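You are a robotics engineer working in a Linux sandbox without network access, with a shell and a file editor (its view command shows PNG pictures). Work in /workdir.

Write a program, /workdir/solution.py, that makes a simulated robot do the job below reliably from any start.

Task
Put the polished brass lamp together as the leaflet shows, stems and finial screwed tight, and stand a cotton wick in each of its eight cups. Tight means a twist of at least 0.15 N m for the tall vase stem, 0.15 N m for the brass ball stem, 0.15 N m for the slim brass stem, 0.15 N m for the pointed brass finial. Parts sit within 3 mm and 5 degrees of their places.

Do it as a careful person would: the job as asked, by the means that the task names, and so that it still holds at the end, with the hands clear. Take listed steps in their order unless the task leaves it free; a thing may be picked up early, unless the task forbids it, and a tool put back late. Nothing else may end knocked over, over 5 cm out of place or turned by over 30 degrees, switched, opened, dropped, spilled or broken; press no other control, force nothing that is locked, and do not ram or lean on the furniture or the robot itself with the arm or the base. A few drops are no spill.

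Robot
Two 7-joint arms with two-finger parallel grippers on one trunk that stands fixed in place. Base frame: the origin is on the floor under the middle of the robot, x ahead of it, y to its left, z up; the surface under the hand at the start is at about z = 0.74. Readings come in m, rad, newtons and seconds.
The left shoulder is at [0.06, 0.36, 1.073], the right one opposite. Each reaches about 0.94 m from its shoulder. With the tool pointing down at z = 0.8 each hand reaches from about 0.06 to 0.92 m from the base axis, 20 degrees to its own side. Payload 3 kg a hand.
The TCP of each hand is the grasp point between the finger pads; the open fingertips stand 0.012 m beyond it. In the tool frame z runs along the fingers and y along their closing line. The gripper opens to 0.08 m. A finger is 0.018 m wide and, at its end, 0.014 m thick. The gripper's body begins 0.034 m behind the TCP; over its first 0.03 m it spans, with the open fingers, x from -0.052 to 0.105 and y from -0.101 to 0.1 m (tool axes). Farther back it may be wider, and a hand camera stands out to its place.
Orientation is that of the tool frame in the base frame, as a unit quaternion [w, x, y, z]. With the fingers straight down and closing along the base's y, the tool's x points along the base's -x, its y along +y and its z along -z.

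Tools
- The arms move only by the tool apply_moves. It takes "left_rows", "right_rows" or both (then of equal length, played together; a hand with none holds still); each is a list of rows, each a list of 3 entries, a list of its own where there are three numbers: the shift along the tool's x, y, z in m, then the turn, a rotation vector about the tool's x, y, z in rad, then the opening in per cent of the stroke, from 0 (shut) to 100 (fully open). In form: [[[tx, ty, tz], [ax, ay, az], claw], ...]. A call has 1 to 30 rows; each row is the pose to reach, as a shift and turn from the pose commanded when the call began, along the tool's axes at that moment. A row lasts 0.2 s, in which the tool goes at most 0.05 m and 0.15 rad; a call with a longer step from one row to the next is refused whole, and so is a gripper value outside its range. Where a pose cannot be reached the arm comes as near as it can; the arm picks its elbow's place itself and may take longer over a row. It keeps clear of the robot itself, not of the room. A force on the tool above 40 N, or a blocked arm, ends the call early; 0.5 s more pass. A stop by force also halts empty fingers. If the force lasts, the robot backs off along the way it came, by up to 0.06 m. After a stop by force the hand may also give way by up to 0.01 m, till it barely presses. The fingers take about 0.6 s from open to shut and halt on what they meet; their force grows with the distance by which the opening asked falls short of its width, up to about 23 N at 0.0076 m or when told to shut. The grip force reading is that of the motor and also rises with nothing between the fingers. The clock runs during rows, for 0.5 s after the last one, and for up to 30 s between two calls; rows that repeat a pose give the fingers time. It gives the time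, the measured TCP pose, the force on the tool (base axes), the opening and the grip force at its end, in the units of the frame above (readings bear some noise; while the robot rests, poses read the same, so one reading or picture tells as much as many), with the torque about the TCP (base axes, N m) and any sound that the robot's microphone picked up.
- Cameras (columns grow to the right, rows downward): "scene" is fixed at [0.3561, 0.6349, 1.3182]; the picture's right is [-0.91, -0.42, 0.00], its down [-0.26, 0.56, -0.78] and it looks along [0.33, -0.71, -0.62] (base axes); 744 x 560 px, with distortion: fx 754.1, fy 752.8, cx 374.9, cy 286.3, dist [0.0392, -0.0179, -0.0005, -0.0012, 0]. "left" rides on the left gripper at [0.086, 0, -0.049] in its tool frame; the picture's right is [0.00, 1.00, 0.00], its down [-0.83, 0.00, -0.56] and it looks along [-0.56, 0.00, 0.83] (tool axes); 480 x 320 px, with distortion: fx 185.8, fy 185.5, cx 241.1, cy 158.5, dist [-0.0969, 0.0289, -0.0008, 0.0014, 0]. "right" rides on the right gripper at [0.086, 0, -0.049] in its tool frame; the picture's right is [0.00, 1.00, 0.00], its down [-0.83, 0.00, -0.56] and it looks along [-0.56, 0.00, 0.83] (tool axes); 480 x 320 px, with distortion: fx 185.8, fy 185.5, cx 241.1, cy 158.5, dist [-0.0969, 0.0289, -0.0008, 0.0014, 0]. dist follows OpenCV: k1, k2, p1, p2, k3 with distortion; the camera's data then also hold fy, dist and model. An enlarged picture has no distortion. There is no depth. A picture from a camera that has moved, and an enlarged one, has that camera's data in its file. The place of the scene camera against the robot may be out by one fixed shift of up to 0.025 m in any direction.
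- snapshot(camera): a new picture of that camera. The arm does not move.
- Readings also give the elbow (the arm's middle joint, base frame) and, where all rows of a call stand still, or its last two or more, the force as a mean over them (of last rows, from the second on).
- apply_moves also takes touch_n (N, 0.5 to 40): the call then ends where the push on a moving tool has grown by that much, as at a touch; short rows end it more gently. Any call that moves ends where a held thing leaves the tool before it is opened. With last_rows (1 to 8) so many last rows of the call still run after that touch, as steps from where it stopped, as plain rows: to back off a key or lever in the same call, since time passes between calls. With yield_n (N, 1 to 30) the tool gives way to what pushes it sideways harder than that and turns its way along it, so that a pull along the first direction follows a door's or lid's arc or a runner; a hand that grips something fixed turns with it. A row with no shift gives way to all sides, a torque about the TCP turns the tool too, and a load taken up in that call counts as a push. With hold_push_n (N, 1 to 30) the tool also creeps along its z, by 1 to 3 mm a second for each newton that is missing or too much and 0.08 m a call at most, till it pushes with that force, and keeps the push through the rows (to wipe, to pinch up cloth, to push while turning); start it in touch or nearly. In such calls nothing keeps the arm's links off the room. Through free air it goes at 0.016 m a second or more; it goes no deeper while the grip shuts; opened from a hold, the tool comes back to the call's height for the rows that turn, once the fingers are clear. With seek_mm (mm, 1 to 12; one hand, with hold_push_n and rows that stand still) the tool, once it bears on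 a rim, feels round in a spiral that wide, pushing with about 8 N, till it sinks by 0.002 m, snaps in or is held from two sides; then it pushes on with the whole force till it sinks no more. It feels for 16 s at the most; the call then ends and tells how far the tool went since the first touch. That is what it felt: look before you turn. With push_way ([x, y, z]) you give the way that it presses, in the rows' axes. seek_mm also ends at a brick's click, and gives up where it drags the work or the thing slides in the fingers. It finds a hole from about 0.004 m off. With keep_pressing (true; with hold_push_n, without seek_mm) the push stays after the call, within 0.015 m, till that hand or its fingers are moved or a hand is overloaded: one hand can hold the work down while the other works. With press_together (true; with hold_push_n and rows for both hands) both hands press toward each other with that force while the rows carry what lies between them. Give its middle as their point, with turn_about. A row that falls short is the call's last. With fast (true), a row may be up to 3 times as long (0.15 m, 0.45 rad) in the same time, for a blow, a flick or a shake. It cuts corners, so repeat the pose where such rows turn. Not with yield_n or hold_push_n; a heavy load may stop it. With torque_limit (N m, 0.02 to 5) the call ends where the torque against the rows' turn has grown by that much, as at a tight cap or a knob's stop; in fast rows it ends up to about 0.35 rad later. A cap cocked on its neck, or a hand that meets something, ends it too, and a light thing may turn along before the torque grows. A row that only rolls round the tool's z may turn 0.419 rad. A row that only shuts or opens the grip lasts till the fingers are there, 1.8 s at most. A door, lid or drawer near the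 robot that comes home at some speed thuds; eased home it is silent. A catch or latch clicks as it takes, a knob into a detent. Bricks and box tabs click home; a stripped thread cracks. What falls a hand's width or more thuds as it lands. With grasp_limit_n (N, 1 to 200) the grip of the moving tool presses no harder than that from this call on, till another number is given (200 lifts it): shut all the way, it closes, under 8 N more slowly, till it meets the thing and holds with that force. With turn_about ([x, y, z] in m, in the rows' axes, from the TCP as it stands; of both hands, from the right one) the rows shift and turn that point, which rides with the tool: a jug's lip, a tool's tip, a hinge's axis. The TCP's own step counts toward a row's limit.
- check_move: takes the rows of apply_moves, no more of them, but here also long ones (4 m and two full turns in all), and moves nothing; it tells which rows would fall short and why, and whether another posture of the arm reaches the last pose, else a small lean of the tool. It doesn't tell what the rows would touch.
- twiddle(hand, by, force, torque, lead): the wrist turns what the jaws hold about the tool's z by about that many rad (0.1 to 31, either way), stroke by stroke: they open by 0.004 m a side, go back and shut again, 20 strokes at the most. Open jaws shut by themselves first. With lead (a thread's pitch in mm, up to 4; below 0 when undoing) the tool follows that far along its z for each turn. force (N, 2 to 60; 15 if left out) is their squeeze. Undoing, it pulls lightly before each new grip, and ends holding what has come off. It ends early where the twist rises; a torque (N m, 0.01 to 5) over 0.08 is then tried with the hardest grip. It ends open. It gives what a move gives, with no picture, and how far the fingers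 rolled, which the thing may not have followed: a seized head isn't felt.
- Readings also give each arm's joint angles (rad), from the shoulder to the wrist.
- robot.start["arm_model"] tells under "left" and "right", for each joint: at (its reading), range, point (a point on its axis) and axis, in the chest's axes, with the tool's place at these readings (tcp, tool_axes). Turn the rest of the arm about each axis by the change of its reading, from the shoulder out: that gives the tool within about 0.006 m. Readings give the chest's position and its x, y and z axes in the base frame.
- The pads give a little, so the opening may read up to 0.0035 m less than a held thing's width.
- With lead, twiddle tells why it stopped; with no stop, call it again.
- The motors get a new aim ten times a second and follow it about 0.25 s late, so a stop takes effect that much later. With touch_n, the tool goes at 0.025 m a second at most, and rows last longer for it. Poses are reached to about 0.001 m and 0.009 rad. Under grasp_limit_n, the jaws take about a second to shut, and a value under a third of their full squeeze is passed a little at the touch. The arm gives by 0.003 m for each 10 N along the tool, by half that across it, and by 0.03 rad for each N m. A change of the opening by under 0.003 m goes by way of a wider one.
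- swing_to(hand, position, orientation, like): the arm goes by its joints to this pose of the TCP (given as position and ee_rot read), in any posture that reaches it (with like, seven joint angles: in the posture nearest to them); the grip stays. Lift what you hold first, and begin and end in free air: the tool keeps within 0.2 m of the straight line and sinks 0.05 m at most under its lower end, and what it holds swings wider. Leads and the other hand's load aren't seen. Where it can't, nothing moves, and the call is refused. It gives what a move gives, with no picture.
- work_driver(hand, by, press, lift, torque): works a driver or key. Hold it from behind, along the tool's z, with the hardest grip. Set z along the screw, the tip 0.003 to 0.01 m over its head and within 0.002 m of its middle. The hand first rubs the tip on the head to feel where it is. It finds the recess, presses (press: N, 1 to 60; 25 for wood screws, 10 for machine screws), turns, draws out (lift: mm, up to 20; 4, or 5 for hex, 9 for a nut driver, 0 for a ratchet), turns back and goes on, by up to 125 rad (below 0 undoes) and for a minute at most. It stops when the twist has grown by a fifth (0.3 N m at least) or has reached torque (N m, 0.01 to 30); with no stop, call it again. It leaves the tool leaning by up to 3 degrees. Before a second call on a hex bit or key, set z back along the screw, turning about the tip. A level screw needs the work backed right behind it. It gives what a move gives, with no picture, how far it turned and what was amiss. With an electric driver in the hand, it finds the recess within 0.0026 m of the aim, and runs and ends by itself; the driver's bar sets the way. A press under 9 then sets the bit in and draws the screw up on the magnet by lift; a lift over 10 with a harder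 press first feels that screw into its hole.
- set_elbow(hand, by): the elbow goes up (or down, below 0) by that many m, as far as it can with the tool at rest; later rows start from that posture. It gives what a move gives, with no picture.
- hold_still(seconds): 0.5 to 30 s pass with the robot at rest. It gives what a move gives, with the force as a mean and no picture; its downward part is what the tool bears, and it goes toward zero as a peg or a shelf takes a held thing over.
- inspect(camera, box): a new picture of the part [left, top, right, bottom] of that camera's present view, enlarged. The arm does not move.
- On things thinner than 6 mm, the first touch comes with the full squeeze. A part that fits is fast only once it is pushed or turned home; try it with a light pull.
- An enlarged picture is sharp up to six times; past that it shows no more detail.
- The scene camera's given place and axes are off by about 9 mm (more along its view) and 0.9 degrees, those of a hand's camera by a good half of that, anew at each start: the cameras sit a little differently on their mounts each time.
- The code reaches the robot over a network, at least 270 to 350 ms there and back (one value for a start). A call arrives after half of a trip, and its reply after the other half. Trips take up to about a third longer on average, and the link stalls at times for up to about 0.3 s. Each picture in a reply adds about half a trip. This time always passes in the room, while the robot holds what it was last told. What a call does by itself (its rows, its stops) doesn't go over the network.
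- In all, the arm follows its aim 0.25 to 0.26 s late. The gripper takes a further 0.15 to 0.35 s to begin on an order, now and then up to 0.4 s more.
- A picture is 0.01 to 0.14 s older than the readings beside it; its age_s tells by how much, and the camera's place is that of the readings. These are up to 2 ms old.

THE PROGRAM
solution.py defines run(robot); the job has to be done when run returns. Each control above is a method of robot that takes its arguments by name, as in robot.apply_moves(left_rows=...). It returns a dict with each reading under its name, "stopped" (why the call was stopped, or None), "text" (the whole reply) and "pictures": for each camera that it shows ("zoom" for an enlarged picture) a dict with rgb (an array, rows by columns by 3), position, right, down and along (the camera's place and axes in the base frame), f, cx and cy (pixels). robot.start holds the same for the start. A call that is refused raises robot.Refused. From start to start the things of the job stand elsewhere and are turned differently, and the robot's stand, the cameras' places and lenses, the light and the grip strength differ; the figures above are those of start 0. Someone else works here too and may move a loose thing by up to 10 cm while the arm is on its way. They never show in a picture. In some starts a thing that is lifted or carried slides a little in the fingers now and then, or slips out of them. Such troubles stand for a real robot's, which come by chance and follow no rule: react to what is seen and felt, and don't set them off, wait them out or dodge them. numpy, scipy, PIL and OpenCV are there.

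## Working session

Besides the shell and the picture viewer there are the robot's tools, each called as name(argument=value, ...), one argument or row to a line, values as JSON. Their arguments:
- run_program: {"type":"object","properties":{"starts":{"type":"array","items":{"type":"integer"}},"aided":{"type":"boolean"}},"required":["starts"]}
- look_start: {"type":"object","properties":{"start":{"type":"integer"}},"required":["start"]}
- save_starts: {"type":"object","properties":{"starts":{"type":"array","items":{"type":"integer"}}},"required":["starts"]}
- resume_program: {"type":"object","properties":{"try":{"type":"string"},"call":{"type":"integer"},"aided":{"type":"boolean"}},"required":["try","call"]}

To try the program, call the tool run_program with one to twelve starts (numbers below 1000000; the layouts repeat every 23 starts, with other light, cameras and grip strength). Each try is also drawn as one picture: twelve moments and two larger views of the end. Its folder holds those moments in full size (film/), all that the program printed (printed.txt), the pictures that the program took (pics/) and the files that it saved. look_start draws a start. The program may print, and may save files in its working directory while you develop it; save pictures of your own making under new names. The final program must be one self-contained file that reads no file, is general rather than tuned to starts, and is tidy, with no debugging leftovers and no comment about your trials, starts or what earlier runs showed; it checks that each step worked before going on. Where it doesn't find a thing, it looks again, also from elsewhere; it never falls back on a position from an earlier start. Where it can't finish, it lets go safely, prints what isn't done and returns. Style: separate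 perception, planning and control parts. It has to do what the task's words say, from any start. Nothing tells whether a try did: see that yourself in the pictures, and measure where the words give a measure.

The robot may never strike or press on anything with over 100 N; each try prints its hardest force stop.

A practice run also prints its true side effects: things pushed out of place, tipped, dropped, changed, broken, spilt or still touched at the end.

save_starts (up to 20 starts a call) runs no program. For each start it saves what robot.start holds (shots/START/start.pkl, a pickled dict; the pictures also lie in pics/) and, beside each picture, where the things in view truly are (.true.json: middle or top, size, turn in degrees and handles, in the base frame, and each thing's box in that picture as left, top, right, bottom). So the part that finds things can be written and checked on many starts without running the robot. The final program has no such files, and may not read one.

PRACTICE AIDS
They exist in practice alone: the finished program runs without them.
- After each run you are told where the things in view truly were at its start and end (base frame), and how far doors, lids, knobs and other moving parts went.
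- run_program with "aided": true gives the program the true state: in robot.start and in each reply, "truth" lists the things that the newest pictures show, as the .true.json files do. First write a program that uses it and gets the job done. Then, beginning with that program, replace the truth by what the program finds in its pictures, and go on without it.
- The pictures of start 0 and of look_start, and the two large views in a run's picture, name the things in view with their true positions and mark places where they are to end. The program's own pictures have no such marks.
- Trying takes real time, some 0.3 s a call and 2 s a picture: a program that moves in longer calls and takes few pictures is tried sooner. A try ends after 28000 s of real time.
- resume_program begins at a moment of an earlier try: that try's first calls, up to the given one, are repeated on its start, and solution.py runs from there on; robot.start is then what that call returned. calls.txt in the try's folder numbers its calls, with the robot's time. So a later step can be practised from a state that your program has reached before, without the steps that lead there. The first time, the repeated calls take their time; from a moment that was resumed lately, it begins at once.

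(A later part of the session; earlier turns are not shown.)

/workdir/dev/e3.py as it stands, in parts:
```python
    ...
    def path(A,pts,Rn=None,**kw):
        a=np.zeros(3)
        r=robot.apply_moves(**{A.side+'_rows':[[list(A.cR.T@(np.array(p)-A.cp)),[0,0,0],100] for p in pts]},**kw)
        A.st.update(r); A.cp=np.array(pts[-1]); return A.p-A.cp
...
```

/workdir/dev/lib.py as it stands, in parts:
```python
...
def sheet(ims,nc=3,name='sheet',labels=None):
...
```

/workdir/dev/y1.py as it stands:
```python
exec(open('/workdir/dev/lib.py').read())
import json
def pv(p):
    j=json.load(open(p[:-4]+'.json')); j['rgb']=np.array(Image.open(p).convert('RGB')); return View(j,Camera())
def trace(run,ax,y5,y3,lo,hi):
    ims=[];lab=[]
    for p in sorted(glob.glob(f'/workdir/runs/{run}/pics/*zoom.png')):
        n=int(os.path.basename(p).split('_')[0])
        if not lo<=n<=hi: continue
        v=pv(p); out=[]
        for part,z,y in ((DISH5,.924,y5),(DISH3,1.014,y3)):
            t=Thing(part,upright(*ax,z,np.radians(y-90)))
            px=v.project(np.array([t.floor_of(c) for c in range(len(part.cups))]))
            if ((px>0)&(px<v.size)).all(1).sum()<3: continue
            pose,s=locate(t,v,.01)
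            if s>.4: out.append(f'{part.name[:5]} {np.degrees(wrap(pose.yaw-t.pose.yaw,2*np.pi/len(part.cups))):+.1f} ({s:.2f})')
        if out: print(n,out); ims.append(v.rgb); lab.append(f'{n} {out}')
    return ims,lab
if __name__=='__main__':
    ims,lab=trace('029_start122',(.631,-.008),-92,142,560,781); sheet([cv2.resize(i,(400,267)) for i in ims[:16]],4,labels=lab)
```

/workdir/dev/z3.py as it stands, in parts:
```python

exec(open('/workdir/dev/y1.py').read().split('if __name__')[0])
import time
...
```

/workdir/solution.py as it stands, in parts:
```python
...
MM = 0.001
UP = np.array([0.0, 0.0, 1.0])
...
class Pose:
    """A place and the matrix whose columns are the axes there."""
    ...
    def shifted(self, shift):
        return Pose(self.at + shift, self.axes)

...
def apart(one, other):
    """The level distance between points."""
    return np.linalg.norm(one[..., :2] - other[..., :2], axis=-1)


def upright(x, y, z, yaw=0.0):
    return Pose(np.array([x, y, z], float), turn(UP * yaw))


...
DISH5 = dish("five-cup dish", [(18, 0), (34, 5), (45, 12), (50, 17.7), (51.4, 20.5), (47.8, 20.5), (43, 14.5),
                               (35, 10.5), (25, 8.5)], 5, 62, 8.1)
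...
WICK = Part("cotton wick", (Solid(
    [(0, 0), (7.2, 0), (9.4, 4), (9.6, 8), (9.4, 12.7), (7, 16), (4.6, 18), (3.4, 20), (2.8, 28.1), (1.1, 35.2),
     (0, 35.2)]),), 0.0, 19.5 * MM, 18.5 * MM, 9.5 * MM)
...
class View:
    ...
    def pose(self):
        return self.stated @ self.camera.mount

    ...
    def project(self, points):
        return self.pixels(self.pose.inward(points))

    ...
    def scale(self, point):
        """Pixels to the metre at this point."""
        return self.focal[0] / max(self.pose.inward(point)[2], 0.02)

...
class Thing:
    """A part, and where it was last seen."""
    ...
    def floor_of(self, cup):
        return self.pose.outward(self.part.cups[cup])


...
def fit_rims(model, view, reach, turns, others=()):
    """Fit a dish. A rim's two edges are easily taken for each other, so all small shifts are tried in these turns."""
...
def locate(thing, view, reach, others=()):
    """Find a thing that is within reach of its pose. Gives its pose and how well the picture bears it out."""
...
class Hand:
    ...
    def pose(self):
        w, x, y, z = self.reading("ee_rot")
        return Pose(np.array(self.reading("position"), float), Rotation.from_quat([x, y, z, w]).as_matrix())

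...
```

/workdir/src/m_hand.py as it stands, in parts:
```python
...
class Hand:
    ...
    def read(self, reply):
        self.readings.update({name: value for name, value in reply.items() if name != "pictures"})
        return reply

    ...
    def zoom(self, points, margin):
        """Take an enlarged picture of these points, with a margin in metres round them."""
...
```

View /workdir/tmp/sheet.png

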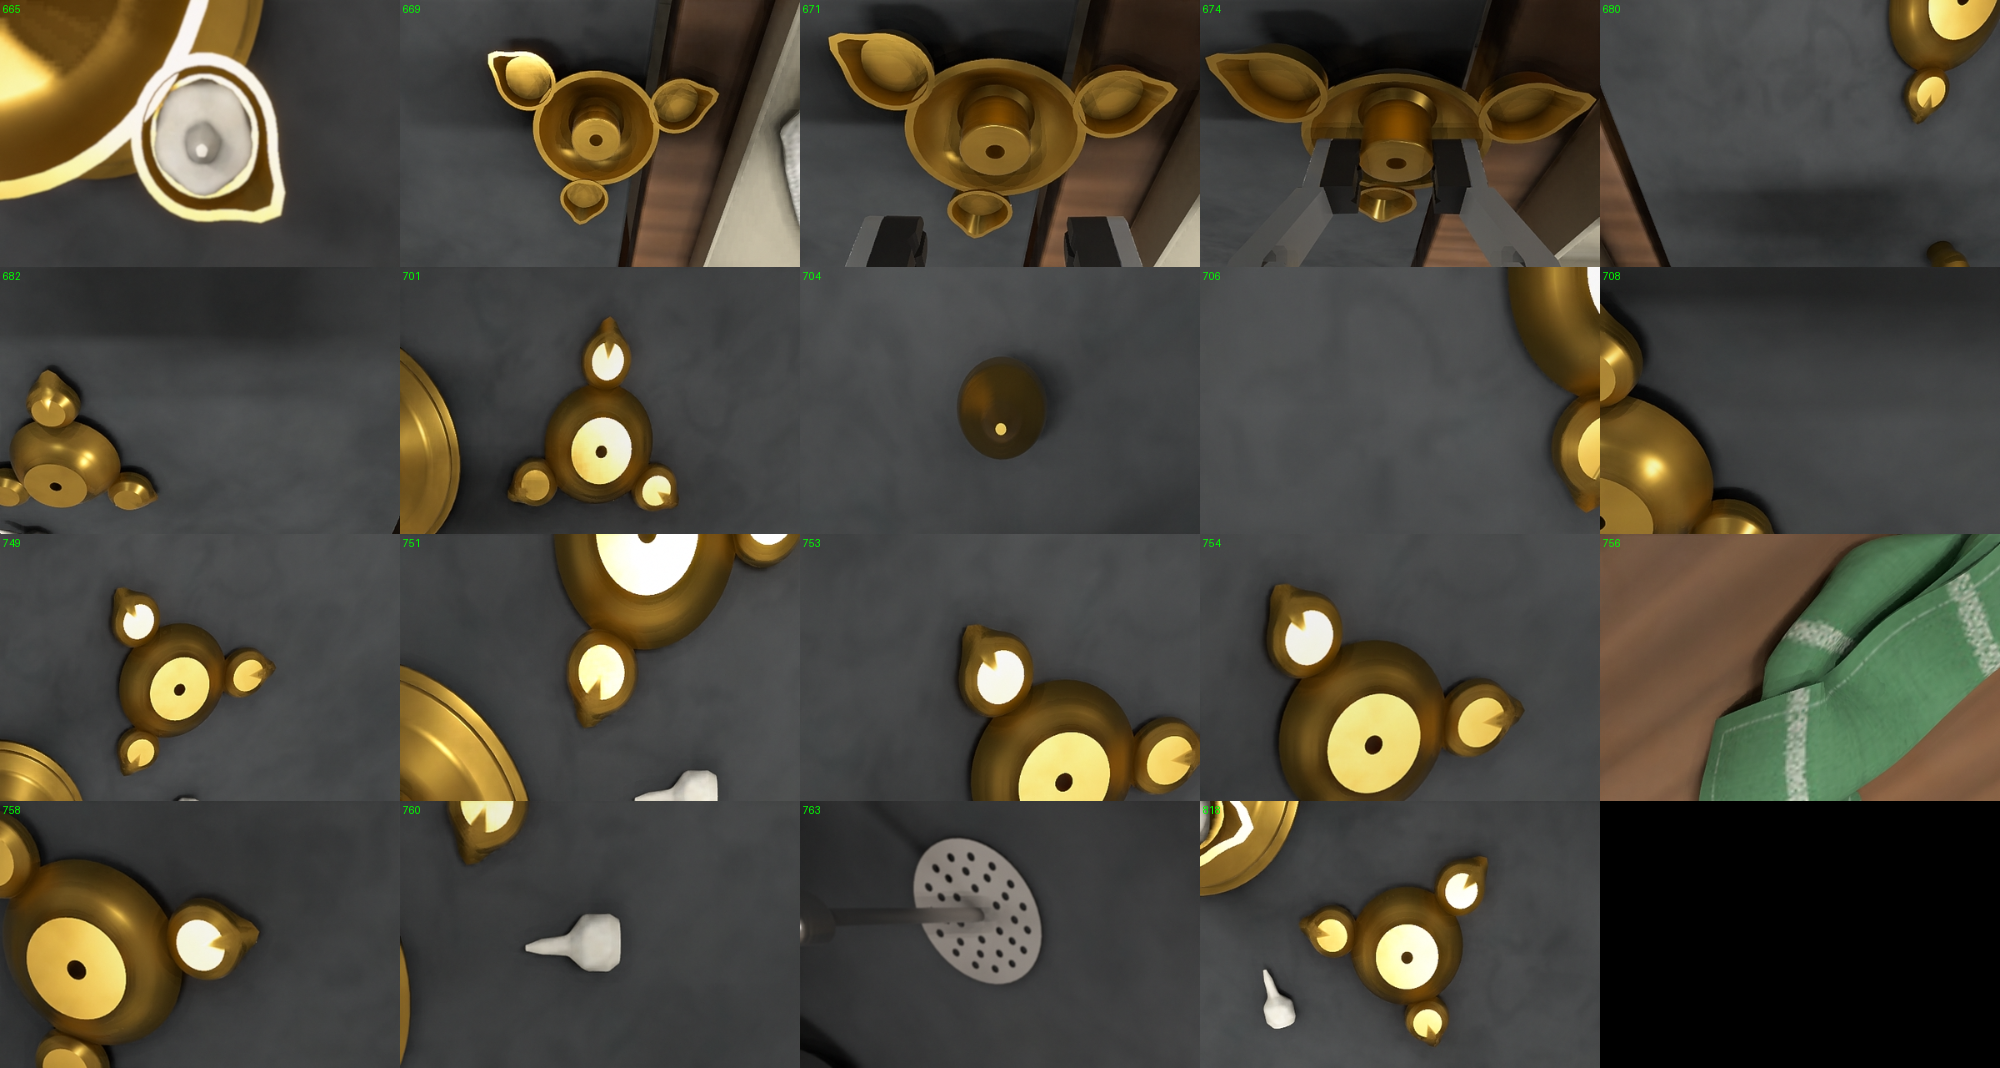

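```bash
cd /workdir; cat dev/meas.py; cat > dev/z4.py <<'EOF'
import numpy as np
R={121:((.617,-.028),-15,-64,[(.665,.01,.956),(.594,.03,.956),(.577,-.048,1.046),(.667,-.061,.956),(.555,-.031,.956),(.655,-.054,1.046),(.601,-.087,.956),(.62,.018,1.046)]),
136:((.661,-.002),-83,157,[(.715,-.031,.956),(.689,-.038,1.046),(.65,-.062,.956),(.6,-.01,.956),(.635,.053,.956)]),
140:((.5,.08),-91,-66,[(.48,.023,.956),(.549,.045,.956),(.535,.053,1.046),(.439,.081,.956),(.552,.116,.956),(.457,.062,1.046),(.504,.126,1.046)]),
141:((.5,-.091),-111,129,[(.508,-.136,1.046),(.505,-.03,.956),(.462,-.138,.956),(.536,-.063,1.046),(.458,-.075,1.046),(.561,-.076,.956),(.443,-.068,.956),(.534,-.142,.956)]),
142:((.63,.03),-87,81,[(.608,.088,.956),(.602,-.006,1.046),(.614,.072,1.046),(.568,.026,.956),(.679,.069,.956),(.675,.023,1.046),(.614,-.03,.956),(.682,-.004,.956)]),
143:((.591,.05),-152,-80,[(.62,.017,1.046),(.646,.022,.956),(.584,-.011,.956)]),
148:((.62,-.029),126,-90,[(.558,-.028,.956),(.6,.03,.956),(.67,-.064,.956),(.642,-.067,1.046),(.6,-.088,.956),(.669,.008,.956),(.573,-.029,1.046),(.642,.01,1.046)]),
149:((.609,.06),51,-68,[(.594,.12,.956),(.661,.093,.956),(.646,.032,1.046),(.588,.002,.956),(.657,.021,.956),(.548,.063,.956),(.567,.044,1.046),(.617,.104,1.046)]),
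150:((.65,0),-153,87,[(.642,-.059,.956),(.623,.056,.956),(.696,-.003,1.046),(.59,-.007,.956),(.696,.044,.956),(.706,-.028,.956),(.625,-.038,1.046),(.631,.042,1.046)]),
153:((.621,.039),-167,-143,[(.607,.1,.956),(.665,.046,1.046),(.598,-.017,.956),(.559,.045,.956),(.594,.076,1.046),(.602,-.003,1.046),(.668,-.001,.956),(.673,.072,.956)]),
158:((.631,.04),50,51,[(.681,0,.956),(.571,.043,.956),(.685,.072,.956),(.609,-.018,.956),(.666,.012,1.046),(.617,.099,.956),(.638,.084,1.046),(.59,.024,1.046)])}
for s,(ax,y5,y3,W) in R.items():
    out=[]
    for x,y,z in W:
        n,r,yaw=(5,.062,y5) if z<1 else (3,.045,y3)
        a=np.radians(yaw-90)+np.arange(n)*2*np.pi/n
        out.append(np.hypot(ax[0]+r*np.cos(a)-x,ax[1]+r*np.sin(a)-y).min()*1000)
    print(s,'twist',(y3-y5+12)%24-12,'wicks listed',len(W),'max offset mm %.1f'%max(out))
EOF
python dev/z4.py; cat > dev/z5.py <<'EOF'
exec(open('/workdir/dev/lib.py').read())
ims=[];lab=[]
for s in (121,136,140,141,142,143,148,149,150,153,158):
    P=sorted(glob.glob(f'/workdir/runs/033_start{s}/pics/*zoom.png'))[-10:]
    for p in P: ims.append(cv2.resize(np.array(Image.open(p).convert('RGB')),(200,133),interpolation=cv2.INTER_AREA)); lab.append(f'{s} {os.path.basename(p)[:3]}')
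sheet(ims,10,labels=lab)
ims=[];lab=[]
for s in (121,136,140,141,142,143,148,149,150,153,158):
    p=sorted(glob.glob(f'/workdir/runs/033_start{s}/film/*.png'))[-1]
    ims.append(cv2.resize(np.array(Image.open(p).convert('RGB')),(496,373),interpolation=cv2.INTER_AREA)); lab.append(str(s))
sheet(ims,4,name='sheet2',labels=lab)
EOF
python dev/z5.py
```

```text
import numpy as np,sys
def meas(s,axis,y5,y3,wicks):
    out=[]
    for x,y,z in wicks:
        n,r,yaw=(5,.062,y5) if z<1 else (3,.045,y3)
        a=np.radians(yaw-90+360/n*np.arange(n)); c=np.array(axis)+r*np.c_[np.cos(a),np.sin(a)]
        d=np.linalg.norm(c-[x,y],axis=1); out.append((n,int(d.argmin()),round(d.min()*1e3,1)))
    print(s,'twist',(y3-y5+12)%24-12,'cups',len({o[:2] for o in out}),'offsets',[float(o[2]) for o in out])
if __name__=='__main__':
    meas(20,(.63,.041),51,50,[(.678,.001,.956),(.613,.098,.956),(.682,.073,.956),(.607,-.017,.956),(.664,.013,1.046),(.569,.044,.956),(.637,.085,1.046),(.588,.025,1.046)])
    meas(21,(.661,0),-74,144,[(.699,.049,.956),(.616,.004,1.046),(.626,.051,.956),(.688,.037,1.046),(.681,-.041,1.046),(.718,-.022,.956),(.601,-.016,.956),(.658,-.062,.956)])
    meas(22,(.631,.01),-4,140,[(.571,-.006,.956),(.627,-.051,.956),(.661,.044,1.046),(.587,.018,1.046),(.67,.057,.956),(.688,-.014,.956),(.598,.062,.956),(.647,-.033,1.046)])
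    meas(93,(.52,.089),-149,91,[(.576,.064,.956),(.489,.143,.956),(.497,.049,1.046),(.514,.028,.956),(.497,.128,1.046),(.562,.134,.956),(.564,.09,1.046),(.46,.076,.956)])
    meas(95,(.511,-.091),-111,129,[(.517,-.137,1.046),(.514,-.03,.956),(.472,-.141,.956),(.468,-.076,1.046),(.57,-.074,.956),(.453,-.069,.956),(.545,-.143,.956)])
    meas(99,(.631,-.009),-93,147,[(.615,.051,.956),(.656,.03,1.046),(.682,.025,.956),(.584,-.006,1.046),(.679,-.048,.956),(.609,-.066,.956),(.652,-.05,1.046),(.568,-.005,.956)])
121 twist -1 wicks listed 8 max offset mm 2.1
136 twist 0 wicks listed 5 max offset mm 1.2
140 twist 1 wicks listed 7 max offset mm 2.4
141 twist 0 wicks listed 8 max offset mm 2.0
142 twist 0 wicks listed 8 max offset mm 1.1
143 twist 0 wicks listed 3 max offset mm 1.7
148 twist 0 wicks listed 8 max offset mm 2.0
149 twist 1 wicks listed 8 max offset mm 1.8
150 twist 0 wicks listed 8 max offset mm 3.0
153 twist 0 wicks listed 8 max offset mm 1.7
158 twist 1 wicks listed 8 max offset mm 2.5
```

View /workdir/tmp/sheet.png

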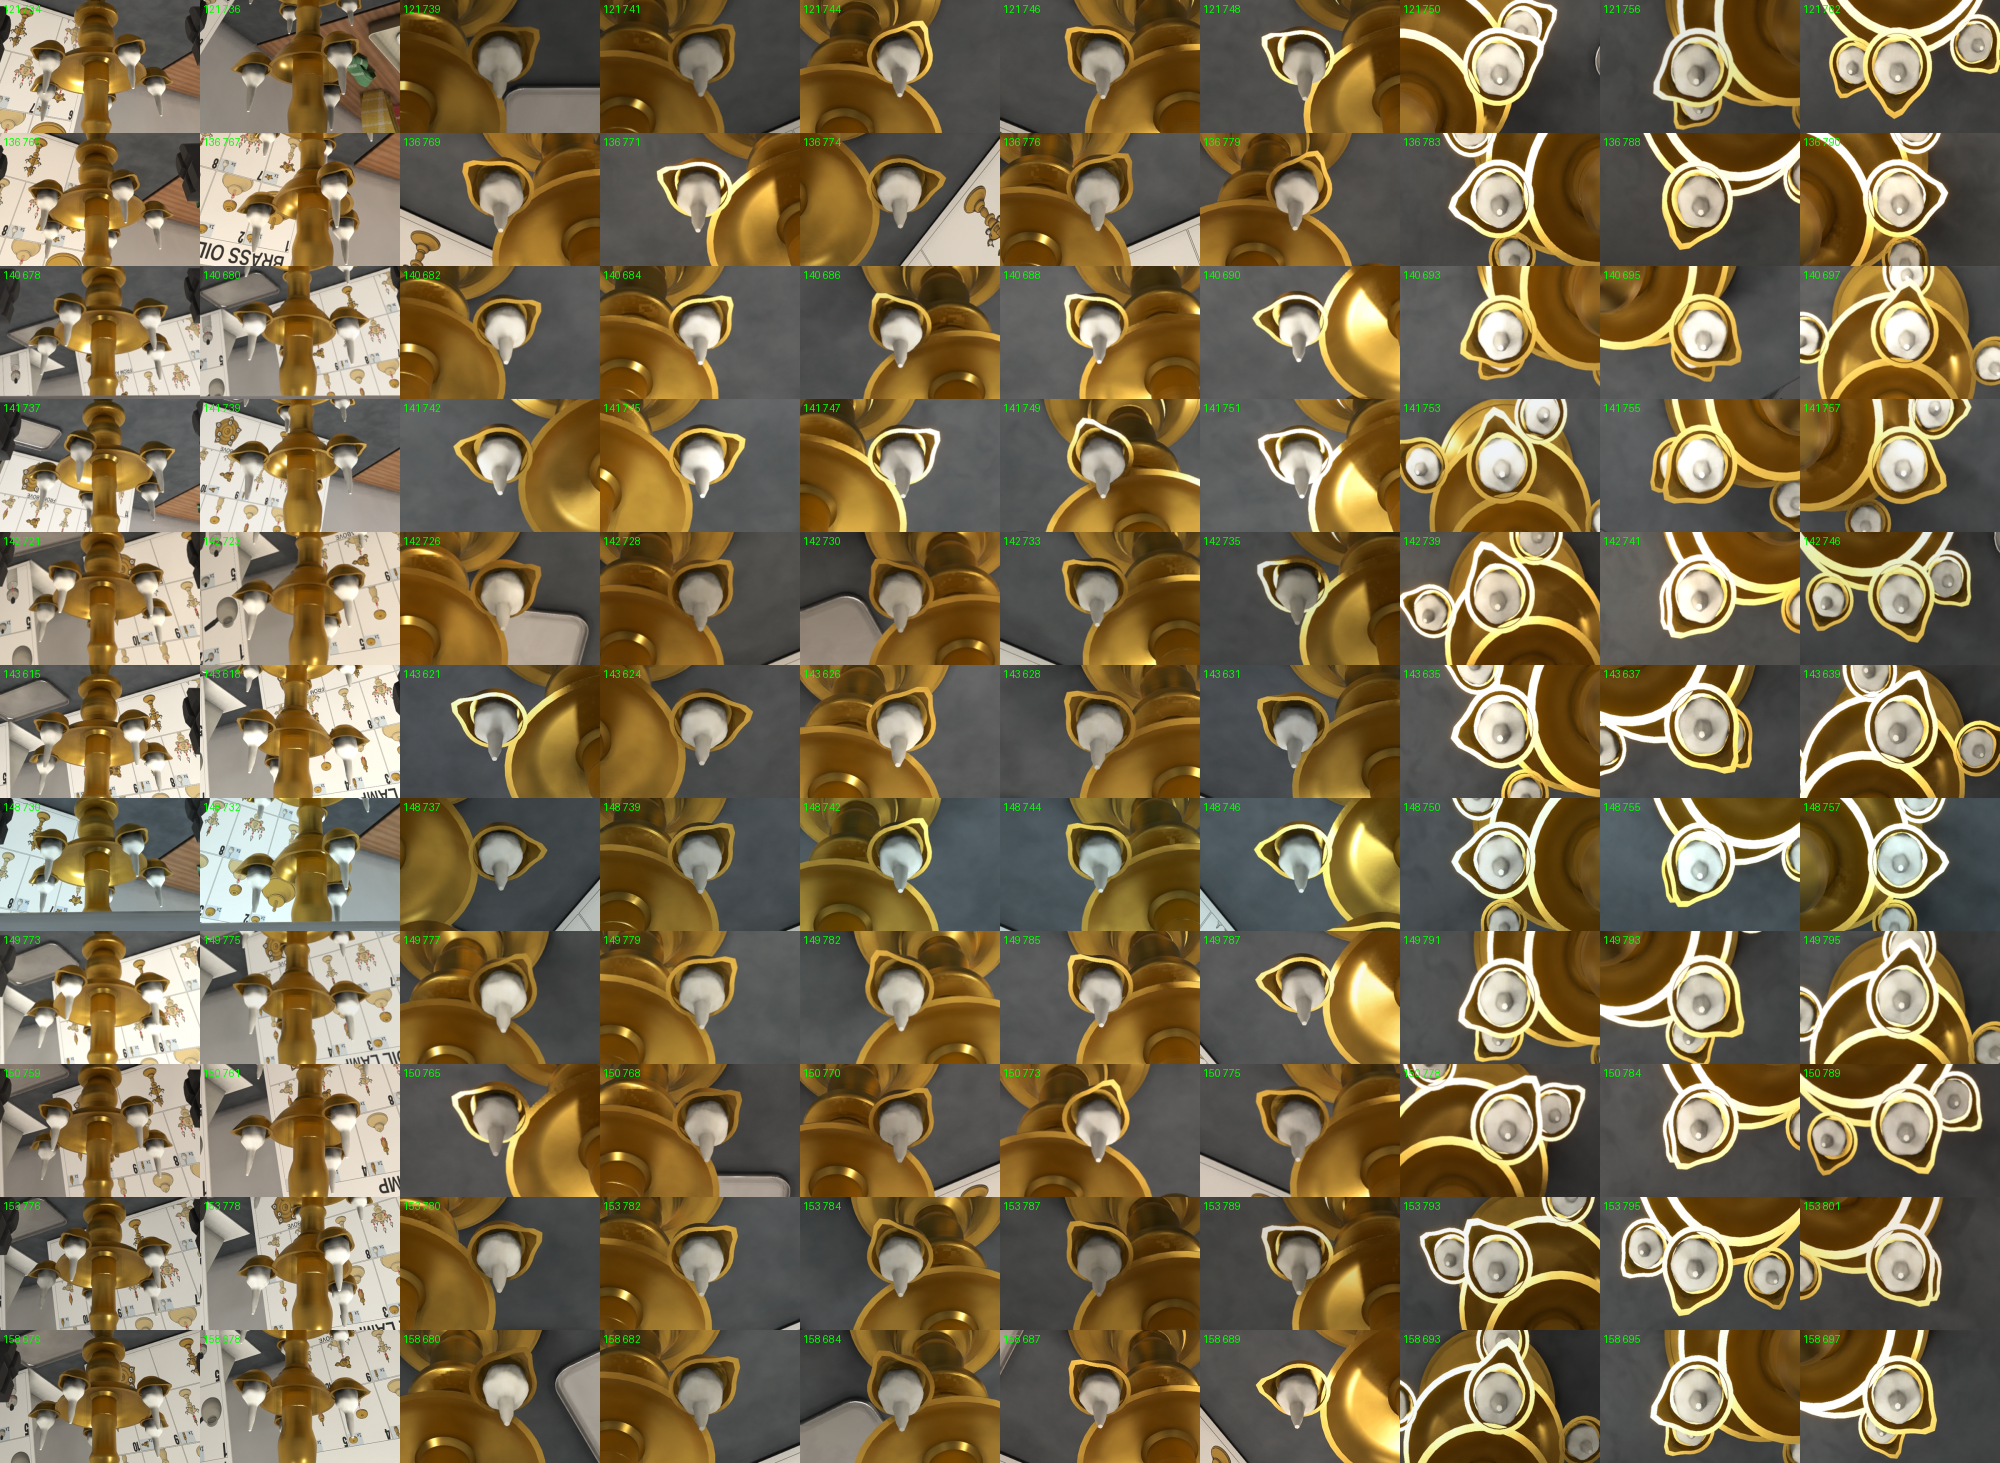

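View /workdir/tmp/sheet2.png

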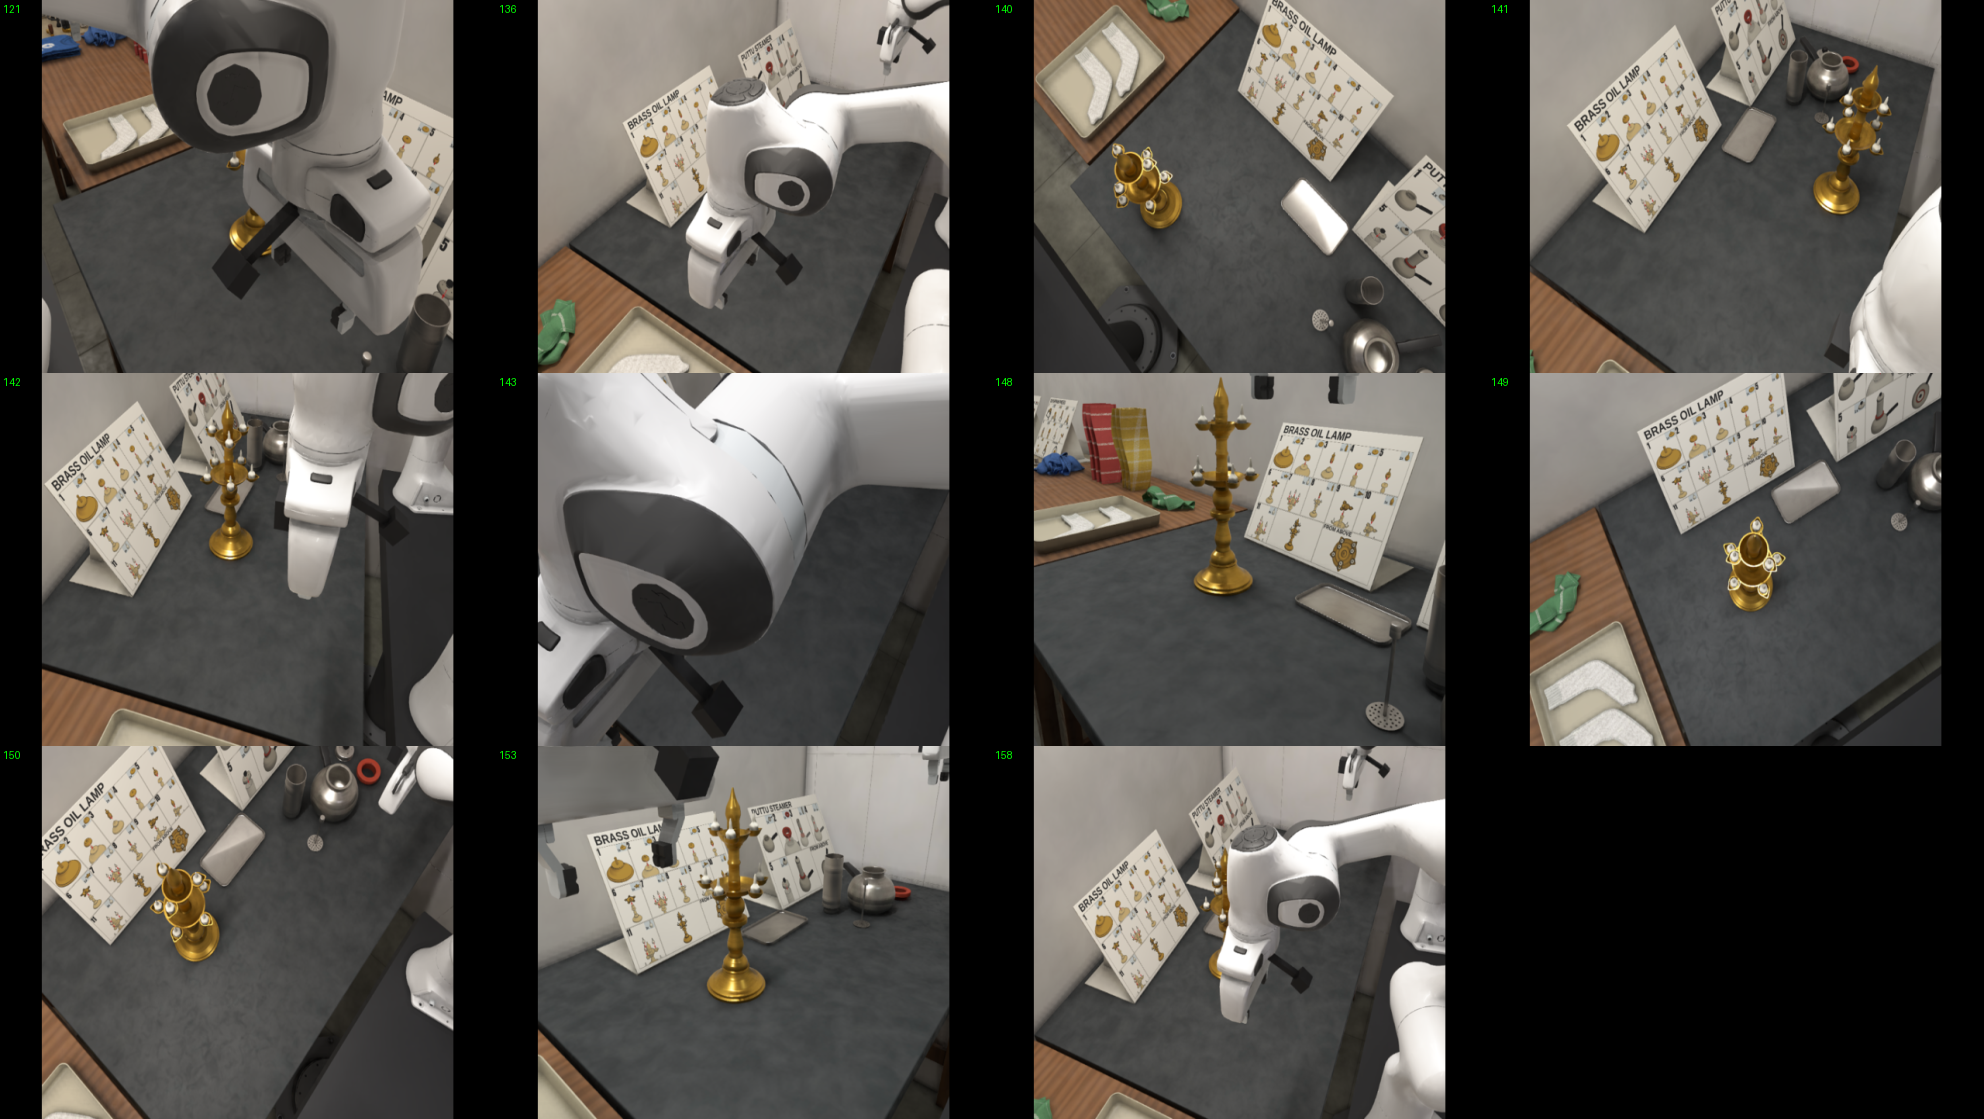

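```bash
cd /workdir; cat > dev/z6.py <<'EOF'
exec(open('/workdir/dev/y1.py').read().split('if __name__')[0])
P=sorted(glob.glob('/workdir/runs/033_start150/pics/*zoom.png'))
d=Thing(DISH5,upright(.6505,.0005,.924,np.radians(-243)))
res={}
for p in P[-75:]:
    v=pv(p)
    for c in range(5):
        px=v.project(d.floor_of(c)+UP*.012)
        if np.abs(px-v.size/2).max()<70 and v.scale(d.floor_of(c))>3500 and np.linalg.norm(v.pose.at-d.floor_of(c))>.15:
            w=Thing(WICK,Pose(d.floor_of(c))); pose,s=locate(w,v,.008)
            dd=replace(d,pose=d.pose.shifted(pose.at-w.pose.at))
            rp,rs=fit_rims(dd.model,v,4*MM,[0.0])
            if s>.6 and rs>.5: res.setdefault(c,[]).append((os.path.basename(p)[:3],round(float(apart(pose.at,replace(d,pose=rp).floor_of(c)))*1000,1)))
for c in sorted(res): print(d.floor_of(c)[:2],res[c])
EOF
python dev/z6.py; cmp solution.py tmp/solution_final_v4.py && cmp solution.py runs/033_start158/solution.py && echo "solution.py is the tested file"; grep -nE "note\(|open\(|truth|pickle|\.save" solution.py
```

```text
[0.6224 0.0557] [('608', 0.4), ('770', 0.2)]
[ 0.5893 -0.0092] [('613', 1.8), ('773', 1.6)]
[ 0.6408 -0.0607] [('615', 1.5), ('775', 1.4)]
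[ 0.7057 -0.0276] [('600', 0.2), ('765', 0.5)]
[0.6943 0.0443] [('606', 1.1), ('768', 1.0)]
solution.py is the tested file
```

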